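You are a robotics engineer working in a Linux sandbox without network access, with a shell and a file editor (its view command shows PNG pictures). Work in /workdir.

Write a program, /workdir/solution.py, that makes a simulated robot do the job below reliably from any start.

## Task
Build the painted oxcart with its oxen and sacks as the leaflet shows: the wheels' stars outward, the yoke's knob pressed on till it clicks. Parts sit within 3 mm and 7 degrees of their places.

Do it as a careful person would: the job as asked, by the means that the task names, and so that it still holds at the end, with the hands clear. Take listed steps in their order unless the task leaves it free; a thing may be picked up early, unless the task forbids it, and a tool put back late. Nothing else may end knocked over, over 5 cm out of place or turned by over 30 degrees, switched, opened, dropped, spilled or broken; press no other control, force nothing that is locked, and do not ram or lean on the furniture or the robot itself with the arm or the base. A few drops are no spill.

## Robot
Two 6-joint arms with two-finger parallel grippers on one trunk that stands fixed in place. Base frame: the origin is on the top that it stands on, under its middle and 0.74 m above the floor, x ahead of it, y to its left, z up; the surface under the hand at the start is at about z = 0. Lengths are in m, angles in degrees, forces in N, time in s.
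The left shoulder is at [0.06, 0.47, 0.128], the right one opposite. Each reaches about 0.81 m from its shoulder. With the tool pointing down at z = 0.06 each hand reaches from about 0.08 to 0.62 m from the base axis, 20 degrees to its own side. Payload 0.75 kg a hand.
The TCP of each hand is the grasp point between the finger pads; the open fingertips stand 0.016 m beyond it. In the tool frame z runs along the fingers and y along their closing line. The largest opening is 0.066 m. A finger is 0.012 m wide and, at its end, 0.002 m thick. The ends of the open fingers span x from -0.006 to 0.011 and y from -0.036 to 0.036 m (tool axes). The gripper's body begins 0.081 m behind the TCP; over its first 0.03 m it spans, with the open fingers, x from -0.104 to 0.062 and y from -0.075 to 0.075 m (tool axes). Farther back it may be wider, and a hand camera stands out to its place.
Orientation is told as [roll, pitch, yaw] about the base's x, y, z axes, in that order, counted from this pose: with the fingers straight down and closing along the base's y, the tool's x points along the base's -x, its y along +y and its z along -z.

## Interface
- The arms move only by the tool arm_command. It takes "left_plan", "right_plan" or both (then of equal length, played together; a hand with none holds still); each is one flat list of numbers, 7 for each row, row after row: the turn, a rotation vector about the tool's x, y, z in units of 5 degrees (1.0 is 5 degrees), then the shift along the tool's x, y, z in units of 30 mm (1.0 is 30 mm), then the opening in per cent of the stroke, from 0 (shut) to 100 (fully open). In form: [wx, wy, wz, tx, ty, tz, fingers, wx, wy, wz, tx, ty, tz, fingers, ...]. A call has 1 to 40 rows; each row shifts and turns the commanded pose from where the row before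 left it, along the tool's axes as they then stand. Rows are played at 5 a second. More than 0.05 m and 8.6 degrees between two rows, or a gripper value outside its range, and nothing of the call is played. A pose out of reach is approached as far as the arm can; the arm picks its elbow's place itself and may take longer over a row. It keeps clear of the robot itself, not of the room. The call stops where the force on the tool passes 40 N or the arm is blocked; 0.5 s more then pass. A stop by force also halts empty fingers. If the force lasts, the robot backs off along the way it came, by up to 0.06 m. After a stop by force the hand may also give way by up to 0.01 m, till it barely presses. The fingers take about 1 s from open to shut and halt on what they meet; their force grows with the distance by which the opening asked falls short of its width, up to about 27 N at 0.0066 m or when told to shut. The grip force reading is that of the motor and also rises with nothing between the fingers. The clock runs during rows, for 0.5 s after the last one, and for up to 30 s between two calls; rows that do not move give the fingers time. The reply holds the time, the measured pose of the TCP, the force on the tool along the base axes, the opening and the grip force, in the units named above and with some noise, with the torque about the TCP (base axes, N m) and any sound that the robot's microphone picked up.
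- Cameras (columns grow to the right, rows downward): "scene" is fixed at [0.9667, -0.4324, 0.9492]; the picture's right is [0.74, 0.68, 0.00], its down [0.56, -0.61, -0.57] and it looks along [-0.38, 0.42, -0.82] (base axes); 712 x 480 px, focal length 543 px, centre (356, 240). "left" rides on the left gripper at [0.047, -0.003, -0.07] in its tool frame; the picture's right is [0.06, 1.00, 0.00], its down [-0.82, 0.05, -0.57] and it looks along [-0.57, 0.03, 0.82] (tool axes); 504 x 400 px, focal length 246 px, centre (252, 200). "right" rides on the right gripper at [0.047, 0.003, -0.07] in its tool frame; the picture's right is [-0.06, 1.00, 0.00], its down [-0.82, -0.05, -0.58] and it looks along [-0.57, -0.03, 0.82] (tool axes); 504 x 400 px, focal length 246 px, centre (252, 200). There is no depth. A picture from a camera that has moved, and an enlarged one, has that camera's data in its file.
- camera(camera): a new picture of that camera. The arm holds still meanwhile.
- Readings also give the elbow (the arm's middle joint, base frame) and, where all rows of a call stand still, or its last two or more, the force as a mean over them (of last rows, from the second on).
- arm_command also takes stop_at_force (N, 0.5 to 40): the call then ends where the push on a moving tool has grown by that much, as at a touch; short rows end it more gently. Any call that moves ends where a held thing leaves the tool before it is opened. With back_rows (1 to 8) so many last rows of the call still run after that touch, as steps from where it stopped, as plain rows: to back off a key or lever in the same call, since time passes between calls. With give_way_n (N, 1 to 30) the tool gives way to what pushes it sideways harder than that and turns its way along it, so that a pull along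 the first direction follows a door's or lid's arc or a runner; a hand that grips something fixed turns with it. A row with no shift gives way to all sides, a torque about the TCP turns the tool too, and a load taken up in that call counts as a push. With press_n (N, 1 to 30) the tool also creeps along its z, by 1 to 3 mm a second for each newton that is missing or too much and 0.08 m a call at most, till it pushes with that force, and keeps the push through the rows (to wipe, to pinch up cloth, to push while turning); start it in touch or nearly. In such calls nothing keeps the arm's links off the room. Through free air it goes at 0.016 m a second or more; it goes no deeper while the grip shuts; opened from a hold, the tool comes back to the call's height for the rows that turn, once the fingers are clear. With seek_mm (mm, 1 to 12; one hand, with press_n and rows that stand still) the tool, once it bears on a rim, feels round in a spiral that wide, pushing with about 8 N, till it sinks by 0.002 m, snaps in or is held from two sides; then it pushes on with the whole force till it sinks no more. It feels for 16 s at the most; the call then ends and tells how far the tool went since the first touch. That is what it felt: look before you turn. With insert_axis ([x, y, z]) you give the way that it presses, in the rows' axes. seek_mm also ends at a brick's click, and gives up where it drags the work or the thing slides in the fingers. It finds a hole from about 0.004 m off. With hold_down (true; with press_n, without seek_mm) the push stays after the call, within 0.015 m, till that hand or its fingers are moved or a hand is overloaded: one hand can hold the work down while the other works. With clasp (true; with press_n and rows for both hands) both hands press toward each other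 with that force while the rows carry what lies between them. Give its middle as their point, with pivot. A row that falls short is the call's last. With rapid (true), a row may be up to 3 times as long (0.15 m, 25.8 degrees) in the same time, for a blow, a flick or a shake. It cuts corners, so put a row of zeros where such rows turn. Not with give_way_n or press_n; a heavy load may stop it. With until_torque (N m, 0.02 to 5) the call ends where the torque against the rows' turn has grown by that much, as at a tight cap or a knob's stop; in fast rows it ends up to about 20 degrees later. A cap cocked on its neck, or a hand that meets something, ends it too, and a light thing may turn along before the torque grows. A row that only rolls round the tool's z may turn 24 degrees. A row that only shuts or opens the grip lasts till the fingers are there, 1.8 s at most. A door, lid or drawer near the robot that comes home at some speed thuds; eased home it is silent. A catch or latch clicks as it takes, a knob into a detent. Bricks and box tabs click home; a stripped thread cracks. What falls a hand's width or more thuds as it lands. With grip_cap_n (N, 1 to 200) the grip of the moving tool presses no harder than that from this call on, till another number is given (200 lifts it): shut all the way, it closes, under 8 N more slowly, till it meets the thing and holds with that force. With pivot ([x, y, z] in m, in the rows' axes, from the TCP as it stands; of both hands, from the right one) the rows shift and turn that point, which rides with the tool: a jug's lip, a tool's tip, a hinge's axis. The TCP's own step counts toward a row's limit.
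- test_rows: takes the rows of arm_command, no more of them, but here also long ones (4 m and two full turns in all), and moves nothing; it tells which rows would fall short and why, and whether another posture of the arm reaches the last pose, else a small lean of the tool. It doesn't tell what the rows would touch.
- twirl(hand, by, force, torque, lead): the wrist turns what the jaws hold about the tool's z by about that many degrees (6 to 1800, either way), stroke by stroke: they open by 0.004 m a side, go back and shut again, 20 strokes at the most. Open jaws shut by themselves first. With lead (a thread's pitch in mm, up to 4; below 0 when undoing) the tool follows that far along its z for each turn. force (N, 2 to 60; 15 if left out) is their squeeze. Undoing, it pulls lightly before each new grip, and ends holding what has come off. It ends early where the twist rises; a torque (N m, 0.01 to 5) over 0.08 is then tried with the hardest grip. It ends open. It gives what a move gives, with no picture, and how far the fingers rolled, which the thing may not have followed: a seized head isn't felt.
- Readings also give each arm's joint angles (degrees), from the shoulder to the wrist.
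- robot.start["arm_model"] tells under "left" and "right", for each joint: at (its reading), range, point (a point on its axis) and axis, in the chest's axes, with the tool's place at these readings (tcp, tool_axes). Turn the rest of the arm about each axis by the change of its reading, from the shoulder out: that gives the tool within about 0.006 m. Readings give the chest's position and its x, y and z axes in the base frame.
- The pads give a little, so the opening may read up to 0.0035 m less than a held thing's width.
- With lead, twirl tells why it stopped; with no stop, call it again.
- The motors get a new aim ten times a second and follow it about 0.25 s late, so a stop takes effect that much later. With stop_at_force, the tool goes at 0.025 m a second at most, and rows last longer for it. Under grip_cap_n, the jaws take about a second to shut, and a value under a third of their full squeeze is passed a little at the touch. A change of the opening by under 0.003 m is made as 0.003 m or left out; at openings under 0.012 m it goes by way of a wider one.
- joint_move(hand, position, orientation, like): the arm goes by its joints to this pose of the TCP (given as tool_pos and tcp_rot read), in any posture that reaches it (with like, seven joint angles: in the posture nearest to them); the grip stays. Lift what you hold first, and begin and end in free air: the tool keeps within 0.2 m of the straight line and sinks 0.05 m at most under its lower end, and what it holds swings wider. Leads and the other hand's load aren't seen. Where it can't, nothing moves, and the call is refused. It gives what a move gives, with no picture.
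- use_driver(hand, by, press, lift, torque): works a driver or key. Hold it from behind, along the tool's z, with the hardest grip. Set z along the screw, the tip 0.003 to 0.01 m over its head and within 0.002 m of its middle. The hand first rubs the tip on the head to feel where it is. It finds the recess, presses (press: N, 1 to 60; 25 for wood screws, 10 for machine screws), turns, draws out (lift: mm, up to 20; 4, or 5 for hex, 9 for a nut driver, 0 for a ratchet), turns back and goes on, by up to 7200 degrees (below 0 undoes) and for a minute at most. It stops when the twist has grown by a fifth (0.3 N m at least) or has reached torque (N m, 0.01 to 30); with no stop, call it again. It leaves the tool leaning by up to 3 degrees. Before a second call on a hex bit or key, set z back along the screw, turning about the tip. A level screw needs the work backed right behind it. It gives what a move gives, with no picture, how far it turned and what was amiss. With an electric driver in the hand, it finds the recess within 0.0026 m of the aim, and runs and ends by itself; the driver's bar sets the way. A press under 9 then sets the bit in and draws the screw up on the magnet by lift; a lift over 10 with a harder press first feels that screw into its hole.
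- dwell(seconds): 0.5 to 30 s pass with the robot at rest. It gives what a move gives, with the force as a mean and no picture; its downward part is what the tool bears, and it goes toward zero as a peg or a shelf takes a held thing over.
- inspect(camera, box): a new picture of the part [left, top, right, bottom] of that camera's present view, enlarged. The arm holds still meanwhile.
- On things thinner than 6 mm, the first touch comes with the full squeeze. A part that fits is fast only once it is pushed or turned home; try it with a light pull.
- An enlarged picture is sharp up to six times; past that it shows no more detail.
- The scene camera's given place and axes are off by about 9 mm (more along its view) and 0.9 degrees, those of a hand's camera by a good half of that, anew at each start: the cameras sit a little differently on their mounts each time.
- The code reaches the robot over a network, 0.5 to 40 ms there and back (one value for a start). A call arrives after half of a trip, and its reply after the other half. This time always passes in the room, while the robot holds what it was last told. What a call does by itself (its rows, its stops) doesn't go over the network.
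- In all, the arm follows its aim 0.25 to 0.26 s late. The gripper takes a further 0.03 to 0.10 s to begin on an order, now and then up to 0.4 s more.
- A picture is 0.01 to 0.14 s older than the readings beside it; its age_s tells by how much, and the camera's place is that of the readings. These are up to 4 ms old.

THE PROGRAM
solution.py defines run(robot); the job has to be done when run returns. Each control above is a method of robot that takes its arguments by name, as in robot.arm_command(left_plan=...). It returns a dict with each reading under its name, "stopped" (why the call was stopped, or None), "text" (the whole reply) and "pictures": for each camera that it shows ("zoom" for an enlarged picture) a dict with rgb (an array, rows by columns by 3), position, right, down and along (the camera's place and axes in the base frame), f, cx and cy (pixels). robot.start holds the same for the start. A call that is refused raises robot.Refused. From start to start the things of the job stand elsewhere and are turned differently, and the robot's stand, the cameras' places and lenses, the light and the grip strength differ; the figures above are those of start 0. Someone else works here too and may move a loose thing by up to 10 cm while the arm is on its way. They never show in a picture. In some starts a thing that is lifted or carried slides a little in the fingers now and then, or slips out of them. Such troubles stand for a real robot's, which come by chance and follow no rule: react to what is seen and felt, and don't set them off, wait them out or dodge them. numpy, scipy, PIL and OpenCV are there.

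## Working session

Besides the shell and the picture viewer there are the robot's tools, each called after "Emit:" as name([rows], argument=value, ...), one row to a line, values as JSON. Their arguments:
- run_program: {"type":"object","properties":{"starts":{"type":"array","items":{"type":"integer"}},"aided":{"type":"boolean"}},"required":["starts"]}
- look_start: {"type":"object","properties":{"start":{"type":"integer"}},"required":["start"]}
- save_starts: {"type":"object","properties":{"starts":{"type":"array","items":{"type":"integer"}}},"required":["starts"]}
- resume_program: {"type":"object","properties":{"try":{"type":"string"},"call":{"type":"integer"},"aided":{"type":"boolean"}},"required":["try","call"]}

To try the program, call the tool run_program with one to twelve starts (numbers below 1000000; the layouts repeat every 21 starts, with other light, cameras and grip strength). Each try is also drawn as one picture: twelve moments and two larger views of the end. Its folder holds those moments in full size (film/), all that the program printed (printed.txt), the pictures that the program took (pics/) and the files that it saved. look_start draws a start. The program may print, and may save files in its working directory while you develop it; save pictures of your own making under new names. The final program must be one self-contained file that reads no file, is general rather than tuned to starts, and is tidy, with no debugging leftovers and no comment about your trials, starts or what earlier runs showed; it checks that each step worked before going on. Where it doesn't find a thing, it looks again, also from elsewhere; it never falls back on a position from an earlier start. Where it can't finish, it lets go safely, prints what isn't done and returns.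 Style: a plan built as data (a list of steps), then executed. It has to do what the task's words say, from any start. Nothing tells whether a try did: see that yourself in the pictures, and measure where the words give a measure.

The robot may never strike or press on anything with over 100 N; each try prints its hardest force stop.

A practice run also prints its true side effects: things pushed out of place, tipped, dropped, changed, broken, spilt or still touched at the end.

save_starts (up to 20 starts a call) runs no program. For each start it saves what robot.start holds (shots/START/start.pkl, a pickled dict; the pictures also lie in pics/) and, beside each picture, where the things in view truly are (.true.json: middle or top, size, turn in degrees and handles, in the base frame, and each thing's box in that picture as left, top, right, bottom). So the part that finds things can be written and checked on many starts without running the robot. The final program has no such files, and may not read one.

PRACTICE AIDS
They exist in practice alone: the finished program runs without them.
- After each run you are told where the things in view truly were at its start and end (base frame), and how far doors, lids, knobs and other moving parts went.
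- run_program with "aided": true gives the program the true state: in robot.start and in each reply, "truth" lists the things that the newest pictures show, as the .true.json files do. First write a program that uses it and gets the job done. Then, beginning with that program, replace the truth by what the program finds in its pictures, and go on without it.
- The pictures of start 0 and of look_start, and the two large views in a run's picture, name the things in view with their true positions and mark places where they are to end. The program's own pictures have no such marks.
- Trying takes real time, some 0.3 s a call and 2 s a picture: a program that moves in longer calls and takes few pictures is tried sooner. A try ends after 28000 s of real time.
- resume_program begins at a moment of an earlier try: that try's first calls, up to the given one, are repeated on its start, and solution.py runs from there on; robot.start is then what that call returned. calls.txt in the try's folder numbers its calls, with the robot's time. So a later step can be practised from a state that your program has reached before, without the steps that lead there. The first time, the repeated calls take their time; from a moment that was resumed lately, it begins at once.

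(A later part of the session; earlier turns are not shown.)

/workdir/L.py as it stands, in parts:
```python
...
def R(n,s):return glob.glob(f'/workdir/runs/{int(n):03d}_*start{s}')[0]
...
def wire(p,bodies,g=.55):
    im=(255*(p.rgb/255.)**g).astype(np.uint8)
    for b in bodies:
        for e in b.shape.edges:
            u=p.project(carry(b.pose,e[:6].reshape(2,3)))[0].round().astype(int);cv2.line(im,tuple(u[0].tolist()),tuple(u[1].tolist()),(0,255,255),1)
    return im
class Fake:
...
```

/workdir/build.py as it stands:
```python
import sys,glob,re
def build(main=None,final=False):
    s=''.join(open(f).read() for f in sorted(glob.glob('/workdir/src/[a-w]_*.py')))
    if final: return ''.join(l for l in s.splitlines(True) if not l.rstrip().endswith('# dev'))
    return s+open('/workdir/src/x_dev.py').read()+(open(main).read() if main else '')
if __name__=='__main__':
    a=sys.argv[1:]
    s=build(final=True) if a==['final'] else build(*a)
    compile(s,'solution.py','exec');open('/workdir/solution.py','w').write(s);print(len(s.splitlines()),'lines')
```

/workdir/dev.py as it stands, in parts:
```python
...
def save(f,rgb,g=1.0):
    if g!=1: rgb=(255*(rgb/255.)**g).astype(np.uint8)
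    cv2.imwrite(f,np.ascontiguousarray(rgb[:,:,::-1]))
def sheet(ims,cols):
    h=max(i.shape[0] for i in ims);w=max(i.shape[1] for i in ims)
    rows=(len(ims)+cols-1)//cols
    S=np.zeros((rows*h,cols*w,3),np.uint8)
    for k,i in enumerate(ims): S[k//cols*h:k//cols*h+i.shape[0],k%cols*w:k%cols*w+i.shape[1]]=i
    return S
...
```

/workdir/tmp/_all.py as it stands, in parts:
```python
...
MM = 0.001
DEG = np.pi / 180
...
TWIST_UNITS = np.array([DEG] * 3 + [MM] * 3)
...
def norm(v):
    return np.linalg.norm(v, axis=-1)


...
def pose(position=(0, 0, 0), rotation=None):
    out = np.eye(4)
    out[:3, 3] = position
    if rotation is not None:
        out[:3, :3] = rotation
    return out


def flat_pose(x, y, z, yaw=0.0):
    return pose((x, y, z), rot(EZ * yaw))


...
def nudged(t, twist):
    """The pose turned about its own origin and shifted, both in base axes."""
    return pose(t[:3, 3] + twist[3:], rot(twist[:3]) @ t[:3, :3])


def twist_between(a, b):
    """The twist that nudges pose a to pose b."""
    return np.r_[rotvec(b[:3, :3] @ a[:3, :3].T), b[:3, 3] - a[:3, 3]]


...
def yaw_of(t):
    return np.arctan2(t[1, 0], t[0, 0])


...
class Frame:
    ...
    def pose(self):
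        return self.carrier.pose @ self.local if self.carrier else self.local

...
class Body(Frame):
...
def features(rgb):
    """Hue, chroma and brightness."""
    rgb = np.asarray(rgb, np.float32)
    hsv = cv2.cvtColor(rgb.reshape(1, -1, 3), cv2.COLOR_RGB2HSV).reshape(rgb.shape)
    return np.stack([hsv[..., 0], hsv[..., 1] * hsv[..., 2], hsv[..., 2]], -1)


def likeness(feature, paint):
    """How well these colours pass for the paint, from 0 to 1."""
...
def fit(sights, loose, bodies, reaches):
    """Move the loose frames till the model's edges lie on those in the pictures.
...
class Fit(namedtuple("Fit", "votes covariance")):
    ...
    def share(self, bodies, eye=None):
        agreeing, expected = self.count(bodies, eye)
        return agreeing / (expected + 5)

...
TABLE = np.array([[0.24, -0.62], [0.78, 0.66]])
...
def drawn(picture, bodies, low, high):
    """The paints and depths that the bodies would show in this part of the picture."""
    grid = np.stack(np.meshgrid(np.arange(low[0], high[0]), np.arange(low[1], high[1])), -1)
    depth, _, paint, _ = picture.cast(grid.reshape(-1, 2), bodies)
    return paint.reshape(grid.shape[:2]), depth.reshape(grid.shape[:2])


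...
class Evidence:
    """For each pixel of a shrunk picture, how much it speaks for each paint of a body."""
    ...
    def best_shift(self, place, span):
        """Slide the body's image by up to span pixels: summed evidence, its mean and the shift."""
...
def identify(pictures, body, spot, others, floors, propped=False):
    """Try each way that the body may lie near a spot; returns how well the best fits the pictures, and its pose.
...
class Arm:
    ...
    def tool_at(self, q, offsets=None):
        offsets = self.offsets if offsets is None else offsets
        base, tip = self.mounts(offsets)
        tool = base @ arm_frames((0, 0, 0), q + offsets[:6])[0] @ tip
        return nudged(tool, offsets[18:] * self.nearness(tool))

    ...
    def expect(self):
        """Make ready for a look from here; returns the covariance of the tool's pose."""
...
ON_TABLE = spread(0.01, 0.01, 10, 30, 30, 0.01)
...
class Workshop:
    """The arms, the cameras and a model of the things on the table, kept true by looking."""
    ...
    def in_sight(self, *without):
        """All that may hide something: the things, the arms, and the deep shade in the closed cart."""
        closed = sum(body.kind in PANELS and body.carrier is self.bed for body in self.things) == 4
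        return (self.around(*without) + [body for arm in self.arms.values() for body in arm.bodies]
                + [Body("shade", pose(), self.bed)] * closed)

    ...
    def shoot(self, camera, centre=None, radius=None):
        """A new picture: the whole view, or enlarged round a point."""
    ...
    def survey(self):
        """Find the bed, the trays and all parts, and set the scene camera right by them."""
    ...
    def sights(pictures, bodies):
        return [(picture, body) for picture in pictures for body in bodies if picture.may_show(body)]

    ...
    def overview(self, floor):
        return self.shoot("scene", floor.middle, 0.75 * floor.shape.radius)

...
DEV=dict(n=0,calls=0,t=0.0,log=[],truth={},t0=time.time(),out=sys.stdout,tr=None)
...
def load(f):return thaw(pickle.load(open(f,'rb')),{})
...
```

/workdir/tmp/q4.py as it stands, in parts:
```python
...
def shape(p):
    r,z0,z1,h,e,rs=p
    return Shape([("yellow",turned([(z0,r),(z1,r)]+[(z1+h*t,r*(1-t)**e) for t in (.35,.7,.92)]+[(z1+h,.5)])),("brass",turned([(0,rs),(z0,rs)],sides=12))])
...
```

```bash
cd /workdir && ls -la --time-style=full-iso runs/053_start164 | head -8; tail -2 runs/053_start164/out.txt; uptime; ps aux --sort=-%cpu | head -5; W=150 ./G 53 164 0 9999 | grep -v "look[0-9]" | head -150
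```

```text
total 40936
drwxr-xr-x   4 agent agent    4096 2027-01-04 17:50:53.417029138 +0000 .
drwxr-xr-x 195 agent agent    4096 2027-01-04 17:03:18.213157362 +0000 ..
-rw-r--r--   1 agent agent   21154 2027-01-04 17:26:56.286203504 +0000 at1027.pkl
-rw-r--r--   1 agent agent   21314 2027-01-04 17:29:33.629086612 +0000 at1159.pkl
-rw-r--r--   1 agent agent   21474 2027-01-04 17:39:01.488741305 +0000 at1476.pkl
-rw-r--r--   1 agent agent   21634 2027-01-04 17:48:07.102678002 +0000 at1788.pkl
-rw-r--r--   1 agent agent   20643 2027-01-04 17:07:42.410603046 +0000 at241.pkl
[1876 1837] confirmed knob [-136.7     0.14   11.45    0.82]
[1877 1837] end 2800.38
 17:52:09 up 21:23,  0 users,  load average: 0.09, 0.26, 0.31
USER       PID %CPU %MEM    VSZ   RSS TTY      STAT START   TIME COMMAND
root         1  1.0  0.3  66380 14180 ?        S<Ll Jan03  14:00 /process_api --firecracker-init --addr 0.0.0.0:2024 --max-ws-buffer-size 32768 --block-local-connections --log-vsock-port 5002 --control-vsock-port 5001 --listen-vsock-port 2024 --tcp-readiness-only --auth-required
root     10197  0.7  0.0      0     0 ?        I    12:23   2:34 [kdamond.0]
root     11244  0.0  0.0      0     0 ?        I    16:57   0:01 [kworker/1:0-virtio_vsock]
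[6 16] spot bed scene 0.66
[7 16] spot full left tray scene 0.79
[8 16] spot full right tray scene 0.82
[12 16] spot leaflet scene 0.97
[16 16] track leaflet [0.82 0.82 0.82] [-0.35 -0.56 -1.15]
[23 27] mount left 0.98 [ 45.2 -3.45 -64.91]
[25 27] bearings [0.24 0.21 0.17 0.23 0.23 0.17 0.02 0.17 0.14]
[31 40] track left tray [0.7 0.7] [-0.08 0.02 -0.22]
[45 65] mount right 0.95 [ 51.27 0.37 -69.21]
[47 65] bearings [0.83]
[63 91] track leaflet [0.8 0.8 0.8] [-0.01 0.07 0.04]
[67 91] track leaflet [0.8 0.81 0.81] [-0. -0. -0.]
[70 98] spot white ox scene 0.84
[71 98] spot black ox scene 0.88
[72 98] spot yoke scene 0.94
[73 98] spot sack scene 0.72
[74 98] spot sack scene 0.79
[75 98] spot linchpin scene 0.96
[77 98] spot linchpin scene 0.68
[78 98] spot knob scene 0.93
[83 110] confirmed linchpin [-20.95 0.28 81. 0.97]
[88 114] confirmed sack [34.9 0.41 43.7 0.45]
[93 117] confirmed white ox [86.65 0.65 87.65 0.65]
[98 122] confirmed yoke [70.55 0.46 82.2 0.5 ]
[104 134] confirmed sack [ 3.65 0. -47.65 0.44]
[109 137] confirmed black ox [ 13.2 0.01 -31. 0.74]
[112 141] track left tray [0.64 0.61 0.61] [-0.01 -0.03 0.06]
[114 141] confirmed linchpin [-32.6 0.15]
[114 141] ! lost linchpin
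[117 144] track left tray [0.54 0.54 0.54] [-0.02 0.07 0.25]
[119 144] confirmed knob [19.55 0. ]
[119 144] ! lost knob
[125 147] spot linchpin left 0.56
[135 147] spot knob left 0.36
[140 155] confirmed linchpin [-109.25 0.05 36.2 0.97]
[145 160] confirmed knob [-162.9 0. -88.45 0.42]
[145 160] ! lost knob
[159 164] spot knob left 0.35
[162 171] track left tray [0.59 0.59 0.59] [-0.03 -0.09 0.27]
[164 171] confirmed knob [-140.6 0.12 28.5 0.87]
[168 171] track left tray [0.59 0.59 0.59] [-0.03 0.09 0.1 ]
[168 171] track leaflet [0.82 0.83 0.83] [ 0. -0.01 0.01]
[169 171] ! lost linchpin
[170 171] ! lost knob
[174 171] track left tray [0.58 0.58 0.58] [ 0.01 0.01 -0.07]
[174 171] track leaflet [0.82 0.82 0.82] [-0. -0.01 -0.01]
[177 179] spot linchpin scene 0.96
[178 179] spot knob scene 0.94
[181 186] track left tray [0.64 0.65 0.65] [-0.02 0. -0.2 ]
[183 186] confirmed linchpin [-58.65 0.16]
[183 186] ! lost linchpin
[186 189] track left tray [0.52 0.52 0.52] [0. 0.05 0.18]
[188 189] confirmed knob [19.9 0. ]
[188 189] ! lost knob
[202 193] spot linchpin left 0.45
[212 193] spot knob left 0.35
[217 201] confirmed linchpin [-95.4 0.1 43.25 0.97]
[222 207] confirmed knob [-136.8 0. ]
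[222 207] ! lost knob
[236 212] spot knob left 0.39
[239 219] track left tray [0.6 0.6 0.6] [-0.04 -0.06 0.28]
[241 219] confirmed knob [-137.05 0.14 18.5 0.86]
[241 219] ! push leaflet right [-14. -45. 28.] [-32.99 -0.86 -0. ] 25.41 [-0.04 0.08 -1. ] [-0.5 0.86 0.09]
[250 240] track leaflet [0.78 0.84 0.83] [-0.08 -0.57 -0.06]
[250 240] push 10.0 [-8.56 -1.38 0.43] 32.37 [-0.08 -0.58 -0.07]
[252 242] track leaflet [0.24 0.73 0.73] [-1.02 -9.05 -1.46]
[252 242] push 20.0 [-18.22 -0.31 0.65] 22.49 [-1.1 -9.64 -1.53]
[254 243] track leaflet [0.74 0.76 0.76] [-1.13 -8.18 -1.85]
[254 243] push 30.0 [-27.67 -1.4 0.56] 13.39 [ -2.22 -17.81 -3.39]
[256 244] push 37.69 [-35.92 -2. 0.39] 5.56 [ -3.05 -24.98 -4.38]
[258 245] track leaflet [0.82 0.77 0.76] [-0.26 -2.7 0.63]
[258 245] push 41.47 [-39.13 -1.63 0.36] 2.68 [ -3.31 -27.68 -3.75]
[260 246] track leaflet [0.78 0.78 0.78] [-0.37 -2.68 -0.3 ]
[260 246] push 43.81 [-42.2 -2.72 0.06] -0.29 [ -3.67 -30.36 -4.05]
[266 250] track leaflet [0.75 0.75 0.75] [-0.04 -0.1 0.01]
[267 250] ! lost linchpin
[268 250] ! lost knob
[272 250] track leaflet [0.76 0.76 0.76] [-0. -0. 0.04]
[275 257] spot linchpin scene 0.96
[276 257] spot knob scene 0.94
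[279 263] track left tray [0.65 0.63 0.63] [-0.02 -0.08 0.05]
[281 263] confirmed linchpin [-47.15 0.25]
[281 263] ! lost linchpin
[284 266] track left tray [0.51 0.5 0.5 ] [-0.02 0.1 0.2 ]
[286 266] confirmed knob [18.9 0. ]
[286 266] ! lost knob
[300 270] spot linchpin left 0.47
[310 270] spot knob left 0.36
[315 279] confirmed linchpin [-93.5 0.11 36.1 0.97]
[318 285] track left tray [0.69 0.67 0.67] [-0. 0. 0.24]
[320 285] confirmed knob [-133.65 0. -101.5 0.28]
[320 285] ! lost knob
[334 290] spot knob left 0.3
[348 294] spot knob left 0.35
[351 301] track left tray [0.69 0.69 0.69] [-0.02 -0.03 0.21]
[353 301] confirmed knob [-117. 0.]
[353 301] ! lost knob
[368 312] spot knob right 0.0
[383 324] spot knob left 0.0
[398 336] spot knob right 0.17
[413 349] spot knob left 0.22
[428 360] spot knob right 0.0
[443 370] spot knob left 0.0
[458 380] spot knob right 0.0
[473 391] spot knob left 0.01
[488 406] spot knob right 0.0
[488 406] ! push bed left [ -6. -30. 78.] [-74.93 -3.33 -0. ] 8.53 [ 0.05 -0.29 -0.96] [-0.17 0.94 -0.29]
[492 427] track bed [0.64 0.66 0.66] [0.06 0.05 0.05]
[497 432] track bed [0.52 0.52 0.52] [ 0.08 0.02 -0.08]
[497 432] push 10.0 [-8.37 0.33 0.14] 75.06 [ 0.07 0.05 -0.07]
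[499 433] track bed [0.5 0.51 0.51] [ 0.18 -0.8 0.6 ]
[499 433] push 20.0 [-15.13 1.6 0.5 ] 74.38 [ 0.25 -0.75 0.53]
[501 435] track bed [0.31 0.55 0.55] [ 1.36 -4.43 2.08]
[501 435] push 30.0 [-21.39 4.71 2.1 ] 70.76 [ 1.61 -5.18 2.61]
[503 437] track bed [0.34 0.54 0.54] [ 1.37 -5.76 1.06]
[503 437] push 40.0 [-29.39 6.21 4.09] 65.78 [ 2.97 -10.94 3.67]
[505 439] track bed [0.31 0.58 0.58] [ 1.58 -7.25 0.47]
[505 439] push 50.0 [-38.23 6.72 5.67] 59.4 [ 4.56 -18.18 4.14]
[507 441] track bed [0.44 0.57 0.57] [ 1.58 -7.16 -0.31]
[507 441] push 60.0 [-47.02 6.32 6.23] 53.06 [ 6.13 -25.34 3.82]
[509 443] track bed [0.58 0.58 0.59] [ 0.53 -2.98 0.46]
[509 443] push 70.0 [-58.32 6.01 2.72] 50.39 [ 6.67 -28.32 4.28]
[511 445] track bed [0.64 0.64 0.64] [ 0.13 -0.61 -0.53]
[511 445] push 80.0 [-71.83 3.87 -1.7 ] 49.83 [ 6.79 -28.93 3.74]
[517 448] track leaflet [0.66 0.62 0.62] [-0.02 -1.87 -1.13]
[518 448] ! lost linchpin
[522 448] track leaflet [0.66 0.65 0.65] [-0.01 0.11 0.05]
[525 456] spot knob scene 0.95
[526 456] spot linchpin scene 0.96
[529 471] track left tray [0.64 0.64 0.64] [-0.01 -0.07 0.06]
[531 471] confirmed linchpin [-52.65 0.28]
[531 471] ! lost linchpin
[534 478] track left tray [0.56 0.56 0.56] [-0.02 0.08 0.18]
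[536 478] confirmed knob [24.1 0. ]
[536 478] ! lost knob
[542 487] spot linchpin left 0.56
[552 487] spot knob left 0.4
[557 524] confirmed linchpin [-64.95 0.05 45. 0.96]
[560 534] track left tray [0.57 0.57 0.57] [-0.02 -0.04 0.29]
[562 534] confirmed knob [-170.95 0.02 -43.3 0.6 ]
[562 534] ! push bed right [-69. -72. 57.] [-59.21 -9.71 -0. ] 6.67 [-0.05 0.29 -0.96] [-0.17 0.94 0.29]
[571 565] push 10.0 [-6.55 -1.28 1.61] 59.04 [ 6.72 -29.14 3.3 ]
[573 566] push 20.0 [-12.8 -5.35 3.08] 52.73 [ 5.42 -33.43 0.44]
[575 568] push 30.0 [-20.84 -7.43 7.63] 45.84 [ 3.89 -38.14 -1.93]
[577 570] track bed [0.65 0.81] [-1.44 -4.93 -2.86]
[577 570] push 40.0 [-28.06 -9.93 8.22] 38.81 [ 2.45 -43.07 -4.79]
[579 571] track bed [0.31 0.76] [-1.49 -5.73 -2.86]
[579 571] push 50.0 [-36.11 -11.68 7.8 ] 30.99 [ 0.96 -48.8 -7.66]
[581 574] track bed [0.34 0.81] [-1.74 -6.99 -3.08]
[581 574] push 60.0 [-44.75 -13.55 6.96] 21.67 [ -0.78 -55.79 -10.74]
```

```bash
cd /workdir && W=150 ./G 53 164 0 520 "look[0-9]" | head -34; cat src/f_arm.py | sed -n 1,95p
```

```text
[25 27] look1 left dtool [ 11.31 1.21 6.69 12.73 -58.72 4.39] share 0.38 0.66
[28 34] look2 left dtool [ 0.48 0.11 -0.14 -0.64 -2.84 0.4 ] share 0.11 0.81
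[31 40] look3 left dtool [ 1.78 0.36 -0.81 -3.05 -6.53 -1.69] share 0.36 0.6
[34 45] look4 left dtool [ -1.36 0.48 -0.19 -16.63 0.44 5.41] share 0.02 0.78
[37 50] look5 left dtool [ 0.38 -0.26 0.15 0.05 -4.75 4.03] share 0.09 0.78
[47 65] look6 right dtool [-0.99 -0.04 0.54 8.87 8.68 -1.19] share 0.77 0.9
[50 72] look7 right dtool [-0.63 0. -0.19 2.86 -0.48 2.09] share 0.88 0.8
[53 77] look8 right dtool [ 0.15 -0.22 0.06 -0.91 1.08 -0.24] share 0.63 0.89
[56 82] look9 right dtool [ 0.05 0.29 0.3 2.16 -0.05 0.1 ] share 0.72 0.81
[59 91] look10 right dtool [-0.2 0.33 -0.15 0.86 0.06 1.18] share 0.78 0.8
[81 110] look11 right dtool [-0.13 0.16 0.03 1.12 -0.67 1.1 ] share 0.82 0.92
[86 114] look12 right dtool [-0.27 -0.3 -0.07 -1.05 0.78 -1.13] share 0.72 0.93
[91 117] look13 right dtool [-0.11 0.07 0.08 -0.08 -0.26 -0.25] share 0.8 0.92
[96 122] look14 right dtool [ 0.38 -0.13 -0.59 -0.55 -0.6 -1.24] share 0.79 0.9
[102 134] look15 left dtool [-0.09 0.17 0.26 -0.62 -0.48 -3.82] share 0.19 0.68
[107 137] look16 left dtool [ 0.52 -0.63 -0.26 2.74 4.73 2.02] share 0.22 0.68
[112 141] look17 left dtool [-0.05 -0.86 0.03 5.01 3.28 2.13] share 0.24 0.57
[117 144] look18 left dtool [-0.05 -0.74 0. 1.13 2.31 4.52] share 0.31 0.54
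[122 147] look19 left dtool [-0.08 -0.67 -0.05 0.86 1.21 1.75] share 0.31 0.7
[138 155] look20 left dtool [-0.03 -0.4 0.09 2.06 -0.53 2.37] share 0.18 0.65
[143 160] look21 left dtool [ 0.34 -0.73 0.08 4.66 6.11 -1.64] share 0.16 0.6
[148 164] look22 left dtool [ 0.21 0.08 -0.28 2.73 -1.81 -0.7 ] share 0.23 0.68
[162 171] look23 left dtool [ 0.16 -0.76 0.14 3.94 3.41 0.2 ] share 0.13 0.52
[181 186] look24 left dtool [-0.16 -0.47 -0. 1.71 2.29 1.44] share 0.23 0.57
[186 189] look25 left dtool [ 0.12 -0.06 -0.27 1.08 -0.48 0.27] share 0.3 0.51
[191 193] look26 left dtool [-0.14 -0.04 -0.01 -0.06 -0.67 0.06] share 0.18 0.7
[215 201] look27 left dtool [-0.27 -0.28 0.18 1.06 1.29 0.97] share 0.26 0.66
[220 207] look28 left dtool [-0.13 -0.67 0.22 3.24 6.52 0.21] share 0.12 0.6
[225 212] look29 left dtool [ 0.2 0.08 -0.29 2.66 -1.48 -1.07] share 0.27 0.68
[239 219] look30 left dtool [ 0.14 -0.62 0.09 3.72 1.4 0.43] share 0.15 0.54
[245 235] look31 right dtool [-0.02 0.11 0.07 0.23 0.09 0.34] share 0.62 0.91
[279 263] look32 left dtool [-0.19 -0.41 0.02 1.95 2.2 0.71] share 0.22 0.57
[284 266] look33 left dtool [ 0.16 -0.07 -0.36 0.72 -0.02 0.23] share 0.33 0.5
[289 270] look34 left dtool [-0.15 -0.03 -0.02 0.03 -0.78 0.15] share 0.16 0.7


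# ---------------------------------------------------------------- one arm

STROKE = 0.066
PINCH, TIP = np.array([[4, 0, 12.5], [4, 0, 16]]) * MM
# Flats of the fingers to press with, each with its z facing out, and the opening that leaves a groove along it.
FLATS = ((pose(TIP), 7 * MM), (pose(np.array([-9, 0, -6]) * MM, rot(EY * -69 * DEG)), 0.0))
LIFTING_JOINTS = np.array([False, True, True, False, False, False])
GRIPPER = (("finger -1", -1), ("finger 1", 1), ("palm", 0), ("lens", 0))


class Trouble(Exception):
    """Something didn't go as planned; the step is taken up again from a fresh look."""


class Arm:
    """Drives one soft arm, and learns from its pictures how far its readings are off."""

    STRAY = spread(0.3, 0.3, 0.3, 1.3, 1.3, 1.3)
    STIFFNESS = np.array([43, 265, 227, 78, 37, 10.4])
    DEAD_BAND = np.array([0.04, 0.1, 0.07, 0.12, 0.12, 0.2]) * DEG

    def __init__(self, robot, hand):
        self.robot, self.hand, start = robot, hand, robot.start
        self.q, reading = read_joints(start, hand), read_tool(start, hand)
        self.shoulder = np.array(start["chest position"]) + [0.06, 0.47 * SIDE[hand], 0]
        self.tool = Frame(reading)
        self.eye = Frame(inv(reading) @ camera_pose(start["pictures"][hand]), self.tool)
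        self.links = [Body("link"), Body("link")]
        self.bodies = [Body(kind, pose(), self.tool) for kind, _ in GRIPPER] + self.links
        self.fingers = self.bodies[:2]
        self.held, self.opening, self.clicked = None, STROKE, False
        # While the hand is among the things: the shift that gets it clear.
        self.way_out = None
        # Offsets of the six joints, of the arm's base, of the tool, and what strays from these near the last look.
        self.offsets, self.anchor = np.zeros(24), reading
        self.doubt = np.diag(np.r_[np.full(6, 2 * DEG) ** 2, np.diag(spread(0.3, 0.3, 0.3, 14, 14, 3)),
                                   np.diag(spread(0.5, 0.5, 0.5, 1.5, 1.5, 1.5)), np.diag(self.STRAY)])
        self.way = np.zeros(6)
        self.start_afresh()
        self.take(start)

    # -- where the tool truly is

    def nearness(self, tool):
        distance, angle = gap_between(tool, self.anchor)
        return np.exp(-distance / 0.25 - angle / 1.5)

    def mounts(self, offsets):
        return nudged(pose(self.shoulder), offsets[6:12]), nudged(pose(), offsets[12:18])

    def tool_at(self, q, offsets=None):
        offsets = self.offsets if offsets is None else offsets
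        base, tip = self.mounts(offsets)
        tool = base @ arm_frames((0, 0, 0), q + offsets[:6])[0] @ tip
        return nudged(tool, offsets[18:] * self.nearness(tool))

    def joints(self, tools):
        """Joint readings and spans that put the tool at these poses."""
        base, tip = self.mounts(self.offsets)
        q, span = joints_for(np.zeros(3), inv(base) @ tools @ inv(tip))
        return q - self.offsets[:6], span

    def expect(self):
        """Make ready for a look from here; returns the covariance of the tool's pose."""
        keep = np.r_[np.ones(18), np.full(6, min(self.nearness(self.tool.pose), 0.985))]
        self.offsets, self.doubt, self.anchor = self.offsets * keep, self.doubt * np.outer(keep, keep), self.tool.pose
        self.doubt[18:, 18:] += (1 - keep[-1] ** 2) * self.STRAY
        self.tool.pose = self.tool_at(self.q)
        slopes = self.slopes()
        return slopes @ self.doubt @ slopes.T

    def slopes(self):
        here, varied = self.tool_at(self.q), self.offsets + 1e-4 * np.eye(24)
        return np.array([twist_between(here, self.tool_at(self.q, offsets)) for offsets in varied]).T / 1e-4

    def learn(self, covariance):
        """Take in that a look has put the tool where it now stands."""
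        slopes = self.slopes()
        expected = slopes @ self.doubt @ slopes.T
        gain = self.doubt @ slopes.T @ np.linalg.inv(expected)
        self.anchor = self.tool.pose
        for _ in range(3):
            self.offsets = self.offsets + gain @ twist_between(self.tool_at(self.q), self.tool.pose)
        self.doubt = self.doubt - gain @ (expected - covariance) @ gain.T

    def take(self, reply):
        rough = read_joints(reply, self.hand)
        miss = twist_between(arm_frames(self.shoulder, rough)[0], read_tool(reply, self.hand))
        scale = TWIST_UNITS * [0.05, 0.05, 0.05, 0.1, 0.1, 0.1]
        rate = jacobian(self.shoulder, rough) / scale[:, None]
        self.q = rough + np.linalg.solve(rate.T @ rate + np.eye(6) / (0.1 * DEG) ** 2, rate.T @ (miss / scale))
        self.width, self.tool.pose = reply[self.hand + "_width"], self.tool_at(self.q)
        self.force = np.array(reply[self.hand + "_wrist_force"])
```

```bash
cd /workdir && cat > tmp/m2.py <<'E'
from L import *
r=R(53,164);o=[]
for k in (1,2,3,4,5,6):
    shop,arm,P,marks,parts,tr=load(f'{r}/look{k:03d}.pkl')
    o.append(wire(P[1],[b for b in shop.things if b.kind in('bed','left tray','right tray','leaflet','side','gate')]))
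save('tmp/m1.png',sheet(o,3))
E
./py tmp/m2.py
```

```text
(no output)
```

View /workdir/tmp/m1.png

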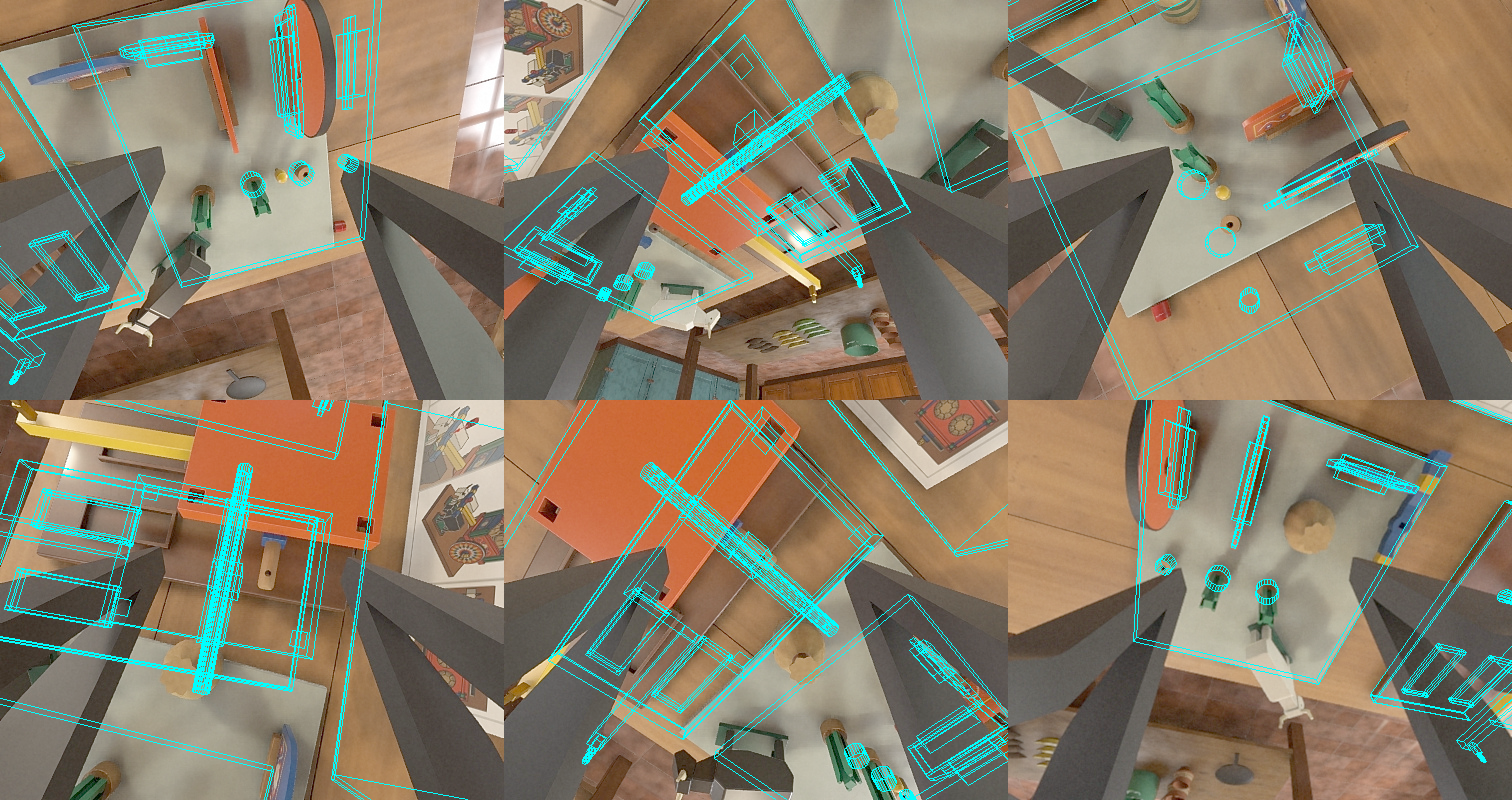

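```bash
cd /workdir && grep -h "bearings" runs/0[34]*/out.txt | sed 's/.*bearings//' | awk '{gsub(/[][]/,""); m=0; for(i=1;i<=NF;i++) if($i>m)m=$i; print NF, m}' | sort -n | awk '{c[$1]++; if(!($1 in mn)||$2<mn[$1])mn[$1]=$2} END{for(k in c)print k,c[k],mn[k]}'; grep -H "bearings" runs/0[34]*/out.txt | awk 'NF>6' | cut -c1-140 | tail -20; echo; cat runs/04[0-7]*/out.txt | grep -E "look([1-9]|10) " | sed 's/.*share //' | awk '{print int($1*10)/10}' | sort -n | uniq -c | tr '\n' ';'; echo;  cat runs/04[0-7]*/out.txt | grep -E "look[0-9]+ " | sed 's/.*share //' | awk '{print int($1*10)/10}' | sort -n | uniq -c | tr '\n' ';'; ls runs/*/look001.pkl | wc -l; grep -n "def spread" -A4 src/a_geom.py; grep -n "def nudged" -A5 src/a_geom.py; grep -n "def viewpoints" -A22 src/g_plan.py
```

```text
1 147 0.61
2 4 0.78
3 4 0.63
5 1 0.77
6 2 0.77
9 2 0.32
runs/036_start32/out.txt:[21 21] bearings [0.08 0.47 0.15 0.21 0.77]
runs/039_start53/out.txt:[47 62] bearings [0.24 0.2  0.25 0.38 0.14 0.77]
runs/047_start126/out.txt:[56 76] bearings [0.17 0.18 0.36 0.36 0.18 0.79]
runs/047_start143/out.txt:[25 29] bearings [0.27 0.27 0.24 0.09 0.12 0.04 0.27 0.26 0.32]
runs/047_start143/out.txt:[28 38] bearings [0.1  0.1  0.21 0.27 0.1  0.35 0.07 0.07 0.17]

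      2 0.2;      1 0.3;      2 0.4;      9 0.5;     39 0.6;    105 0.7;     83 0.8;     20 0.9;
    121 0;      1 0.1;      9 0.2;     18 0.3;     69 0.4;    378 0.5;    923 0.6;   1516 0.7;   1441 0.8;    614 0.9;155
96:def spread(*sizes):
97-    """Covariance of a pose from its spreads: three in degrees, three in mm."""
98-    return np.diag((TWIST_UNITS * sizes) ** 2)
99-
100-
66:def nudged(t, twist):
67-    """The pose turned about its own origin and shifted, both in base axes."""
68-    return pose(t[:3, 3] + twist[3:], rot(twist[:3]) @ t[:3, :3])
69-
70-
71-def twist_between(a, b):
189:def viewpoints(arm, point, distance, bodies):
190-    """Tool poses from which the hand's camera has a clear view of the point, the easiest first."""
191-    tools = pointing_at(point, SIGHT * distance + arm.eye.local[:3, 3], (0, 180))
192-    costs = strain(arm, tools) + 3 * (1 + tools[:, 2, :3] @ SIGHT)
193-    tools = tools[np.argsort(costs)[:np.isfinite(costs).sum()]]
194-    tools = tools[elbow_room(arm, tools, bodies) > 0]
195-    lines = point - np.multiply.outer(np.linspace(0.03, distance, 20), tools[:, :3, :3] @ SIGHT)
196-    return tools[(room_for(tools, STROKE, bodies, 4, 0.045) > 0.03) & (clearance(lines, bodies, MM).min(0) > 0)]
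```

```bash
cd /workdir && cat > tmp/t30.py <<'E'
from L import *
r=R(53,164)
shop,arm,P,marks,parts,tr=load(f'{r}/look001.pkl')
arm.tool.pose=believed=arm.tool_at(arm.q);doubt=arm.expect();print(np.sqrt(np.diag(doubt))/TWIST_UNITS)
picture=P[1];axes=arm.eye.pose[:3,:2]
marks = [body for body in shop.things if body.kind != "leaflet"]
t=time.time()
for a in (-12,-8,-4,0,4,8,12):
  o=[]
  for b in (-12,-8,-4,0,4,8,12):
    arm.tool.pose = nudged(believed, np.r_[axes @ (a,b) * DEG, 0, 0, 0])
    result = fit(shop.sights([picture], marks), {arm.tool: doubt}, shop.in_sight(), (20, 14, 9, 6, 3))
    o.append(result.share(marks))
    if o[-1]>.6:best=twist_between(believed,arm.tool.pose)/TWIST_UNITS
  print(a,np.array(o))
print(best,time.time()-t)
E
./py tmp/t30.py
```

```text
[ 2.32  3.39  2.9  17.96 20.77 17.59]
-12 [0.08 0.12 0.12 0.15 0.13 0.1  0.46]
-8 [0.08 0.15 0.22 0.23 0.17 0.45 0.51]
-4 [0.1  0.19 0.23 0.24 0.16 0.84 0.85]
0 [0.09 0.18 0.2  0.24 0.17 0.86 0.85]
4 [0.05 0.15 0.17 0.11 0.21 0.86 0.85]
8 [0.05 0.05 0.06 0.04 0.28 0.78 0.86]
12 [0.05 0.05 0.06 0.05 0.24 0.68 0.54]
[ 9.02  2.28  3.24 17.28 14.09  2.09] 18.17125654220581
```

```bash
cd /workdir && grep -n '"bed"' src/c_parts.py; sed -n '/^def bed/,/^$/p' src/c_parts.py; grep -n "tray\b" src/c_parts.py | head; cat > tmp/t31.py <<'E'
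from L import *
for n in sys.argv[1:]:
    f=Fake(n);shop=Workshop(f);DEV['out']=open('/dev/null','w');qs=[];sp=Workshop.spot
    def spot(s,*a):
        r=sp(s,*a);qs.append(r[0]);return r
    shop.spot=lambda *a:spot(shop,*a)
    t=time.time();cam=shop.scene.pose[:3,3]
    try:shop.survey()
    except Exception as e:print(n,cam,'survey',e,np.array(qs),flush=True);continue
    tr=json.load(open(glob.glob(f'shots/{n}/pics/*scene*.true.json')[0]));tr=tr if isinstance(tr,list) else tr['things']
    c=[t['centre'] for t in tr if t['name']=='oxcart bed']
    w=[t['centre'] for t in tr if t['name'] in('oxcart wheel','cart gate')]
    e=[min(norm(b.middle-x) for b in shop.things) for x in w]
    sh=[fit([(shop.overview(b),b)],{b:ON_TABLE},shop.in_sight(),(3,2,1)).share([b]) for b in (*shop.floors,shop.leaflet)]
    print(n,cam,'q',np.array(qs),'bed',((shop.bed.middle-c[0])/MM).round(),(np.array(e)/MM).round(),'share',np.array(sh),round(time.time()-t),flush=True)
E
(./py tmp/t31.py 165 1047 18 1005 1026 1152 > tmp/o1.txt &  ./py tmp/t31.py 1068 1089 1110 1131 1173 1194 > tmp/o2.txt; wait); cat tmp/o1.txt tmp/o2.txt
```

```text
79:    "bed": bed_pieces(), "right tray": tray_pieces(1), "left tray": tray_pieces(-1),
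123:    "bed": Kind("red", 1, (UPRIGHT,)), "leaflet": Kind("page", 1, (UPRIGHT,)),
def bed_pieces():
    pieces = [
        ("plate", bevelled(box(-153.9, 153.9, -87.9, 87.9, 0, 15.7), 1)), ("plain", post(AXLE_X, 0, 12, 15, 60)),
        ("red", box(-143.8, -6.2, -51, 51, 78.2, DECK_TOP)), ("yellow", box(-6.2, 126.9, -6, 6, 78.3, 89.9)),
        ("blue", box(-83.9, -66.1, -54.4, 54.4, 60.1, 78.2)), ("brass", post(POLE_PIN_X, 0, 3, 89.9, 101.5)),
        ("brass", turned([(101, 2.4), (109.4, 2.4), (111, 1.5)], (POLE_PIN_X, 0, 0), sides=12)),
        ("wood", turned([(-88.8, 6), (88.8, 6)], (AXLE_X, 0, AXLE_Z), axis=1))]
    for s in BOTH:
        pieces += [("hole", post(AXLE_X + a * 58, s * 40, 5.1, DECK_TOP, DECK_TOP + 0.02)) for a in BOTH]
        pieces += [("hole", turned([(5, 2.2), (6.01, 2.2)], (AXLE_X, s * 80, AXLE_Z), sides=12))]
        pieces += [("plate", box(x0, x1, s * y0, s * y1, 15, 21.5)) for x0, x1, y0, y1 in (
            (23.5, 116.5, 20.6, 24.3), (23.5, 116.5, 55.7, 59.4), (23.5, 27.5, 20.6, 59.4), (112.5, 116.5, 20.6, 59.4))]
    return pieces

33:    """The parts that a tray holds in its racks, with their places on it."""
79:    "bed": bed_pieces(), "right tray": tray_pieces(1), "left tray": tray_pieces(-1),
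108:PIECES.update({f"full {hand} tray": tray_pieces(-side) + [
124:    **{name: Kind("felt", 1, (UPRIGHT,)) for name in SHAPES if name.endswith("tray")},
165 [ 0.92 -0.83  0.51] survey the bed isn't to be seen [0.08]
1047 [ 0.94 -1.16  0.69] q [0.48 0.64 0.76 0.97] bed [ 3. -3. -1.] [5. 5. 4. 2.] share [0.78 0.59 0.8  0.85] 6
18 [ 1.04 -0.79  0.46] q [0.55 0.6  0.74 0.65] bed [13. -4. -0.] [10. 11. 17. 16.] share [0.67 0.66 0.66 0.84] 6
1005 [ 0.96 -1.07  0.84] q [0.68 0.69 0.75 0.95] bed [11. -4. -1.] [10. 10. 14. 13.] share [0.96 0.69 0.8  0.91] 4
1026 [1.03 0.62 0.64] q [0.75 0.81 0.65 0.86] bed [10. -2. -0.] [10. 10.  8.  9.] share [0.83 0.74 0.75 0.83] 5
1152 [1.1  0.92 1.46] q [0.72 0.67 0.71 0.97] bed [-6. 15. -1.] [19. 18. 16. 16.] share [0.83 0.72 0.78 0.97] 4
1068 [1.03 0.6  0.67] q [0.83 0.81 0.77 0.81] bed [-1. -6. -0.] [ 9.  9. 10.  8.] share [0.9  0.78 0.8  0.77] 5
1089 [ 1.18 -0.86  0.95] q [0.79 0.7  0.69 0.97] bed [ 12. -15.  -1.] [19. 19. 20. 21.] share [0.82 0.8  0.68 0.81] 5
1110 [1.06 0.54 0.71] q [0.68 0.84 0.72 0.88] bed [-13.   0.  -0.] [18. 17. 11. 12.] share [0.88 0.79 0.77 0.77] 5
1131 [1.12 0.82 0.96] q [0.72 0.79 0.72 0.97] bed [-5.  8. -0.] [13. 11. 10. 10.] share [0.89 0.82 0.81 0.89] 5
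1173 [ 1.06 -0.62  1.31] q [0.73 0.63 0.8  0.97] bed [ 5. 15. -1.] [16. 17. 19. 19.] share [0.81 0.62 0.81 0.97] 3
1194 [ 1.04 -0.97  0.99] q [0.6  0.63 0.69 0.96] bed [  9. -11.  -1.] [14. 13. 15. 15.] share [0.8  0.68 0.68 0.89] 3
```

```bash
cd /workdir && cat > tmp/t32.py <<'E'
from L import *
o=[]
for n in sys.argv[1:]:
    f=Fake(n);shop=Workshop(f)
    tr=json.load(open(glob.glob(f'shots/{n}/pics/*scene*.true.json')[0]));tr=tr if isinstance(tr,list) else tr['things']
    b=[t for t in tr if t['name']=='oxcart bed'][0];c=b['centre'];yaw=[v for k,v in b.items() if 'turn' in k or 'yaw' in k][0]
    near=np.r_[TABLE.mean(0),.05];P=shop.shoot('scene',near,1.6*shop.bed.shape.radius)
    q,pl=identify([P],shop.bed,near,shop.in_sight(shop.bed),[])
    print(n,c,yaw,'found',q,pl[:3,3],yaw_of(pl)/DEG)
    bed=Body('bed',flat_pose(c[0],c[1],0,(yaw-90)*DEG));r=fit([(P,bed)],{bed:ON_TABLE},[],(15,10,6,4,3));print(' true share',r.share([bed]),bed.pose[:3,3])
    ev=Evidence(P,bed,shop.in_sight(shop.bed));print(' evidence',ev.best_shift(bed.pose,0),ev.best_shift(pl,0))
    d=drawn(P,[bed],(0,0),P.size)[0];F=features(P.rgb)
    for p in('red','plate','yellow'):
        x=F[d==p];print(' ',p,'h',np.percentile(x[:,0],(10,50,90)),'s',np.percentile(x[:,1]/(x[:,2]+8),(10,50,90)),'v',np.percentile(x[:,2],(10,50,90)),'like',likeness(x,p).mean(),'all',likeness(F,p).mean())
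    o+=[wire(P,[Body('bed',pl)]),np.uint8(255*np.dstack([likeness(F,p) for p in('red','plate','yellow')]))]
save('tmp/m1.png',sheet(o,2))
E
./py tmp/t32.py 165 1047 18
```

```text
165 [0.494, -0.004, 0.056] 85.0 found 0.08110851185382718 [ 0.79 -0.16  0.  ] -108.80828488606643
 true share 0.6878980891719745 [ 0.49  0.   -0.  ]
 evidence (181.1599884033203, np.float32(0.289856), array([0, 0])) (290.65948486328125, np.float32(0.26937857), array([0, 0]))
  red h [12.99 18.   22.62] s [0.34 0.43 0.85] v [100. 154. 173.] like 0.58480173 all 0.27752024
  plate h [18.62 24.   32.09] s [0.28 0.43 0.67] v [36. 67. 91.] like 0.830744 all 0.58988595
  yellow h [34.59 36.87 38.49] s [0.4  0.77 0.87] v [106. 117. 177.] like 0.5499518 all 0.023034794
1047 [0.494, -0.004, 0.056] 85.0 found 0.46423835154527265 [ 0.5 -0.  -0. ] -5.099929867845575
 true share 0.7784810126582279 [ 0.5  -0.01 -0.  ]
 evidence (303.879638671875, np.float32(0.46750712), array([0, 0])) (304.5931396484375, np.float32(0.46788502), array([0, 0]))
  red h [13.98 17.04 19.4 ] s [0.41 0.46 0.85] v [111. 172. 180.] like 0.7717237 all 0.2723259
  plate h [20.49 24.   32.14] s [0.29 0.46 0.66] v [41. 76. 97.] like 0.83424723 all 0.51532626
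  yellow h [35.76 38.11 39.5 ] s [0.52 0.77 0.87] v [120. 133. 178.] like 0.73641926 all 0.024083361
18 [0.494, -0.004, 0.056] 85.0 found 0.3567286521980637 [ 0.49  0.01 -0.  ] -5.559175191444704
 true share 0.6802721088435374 [0.5 0.  0. ]
 evidence (305.0695495605469, np.float32(0.51970965), array([0, 0])) (310.2831115722656, np.float32(0.516278), array([0, 0]))
  red h [11.89 13.47 18.79] s [0.35 0.61 0.82] v [125. 165. 200.] like 0.8209388 all 0.16683884
  plate h [21.82 26.25 35.45] s [0.2  0.32 0.63] v [ 45.  81. 115.] like 0.7060557 all 0.3761064
  yellow h [38.46 41.42 45.22] s [0.26 0.74 0.82] v [129.4 145.  242. ] like 0.66709846 all 0.02429753
```

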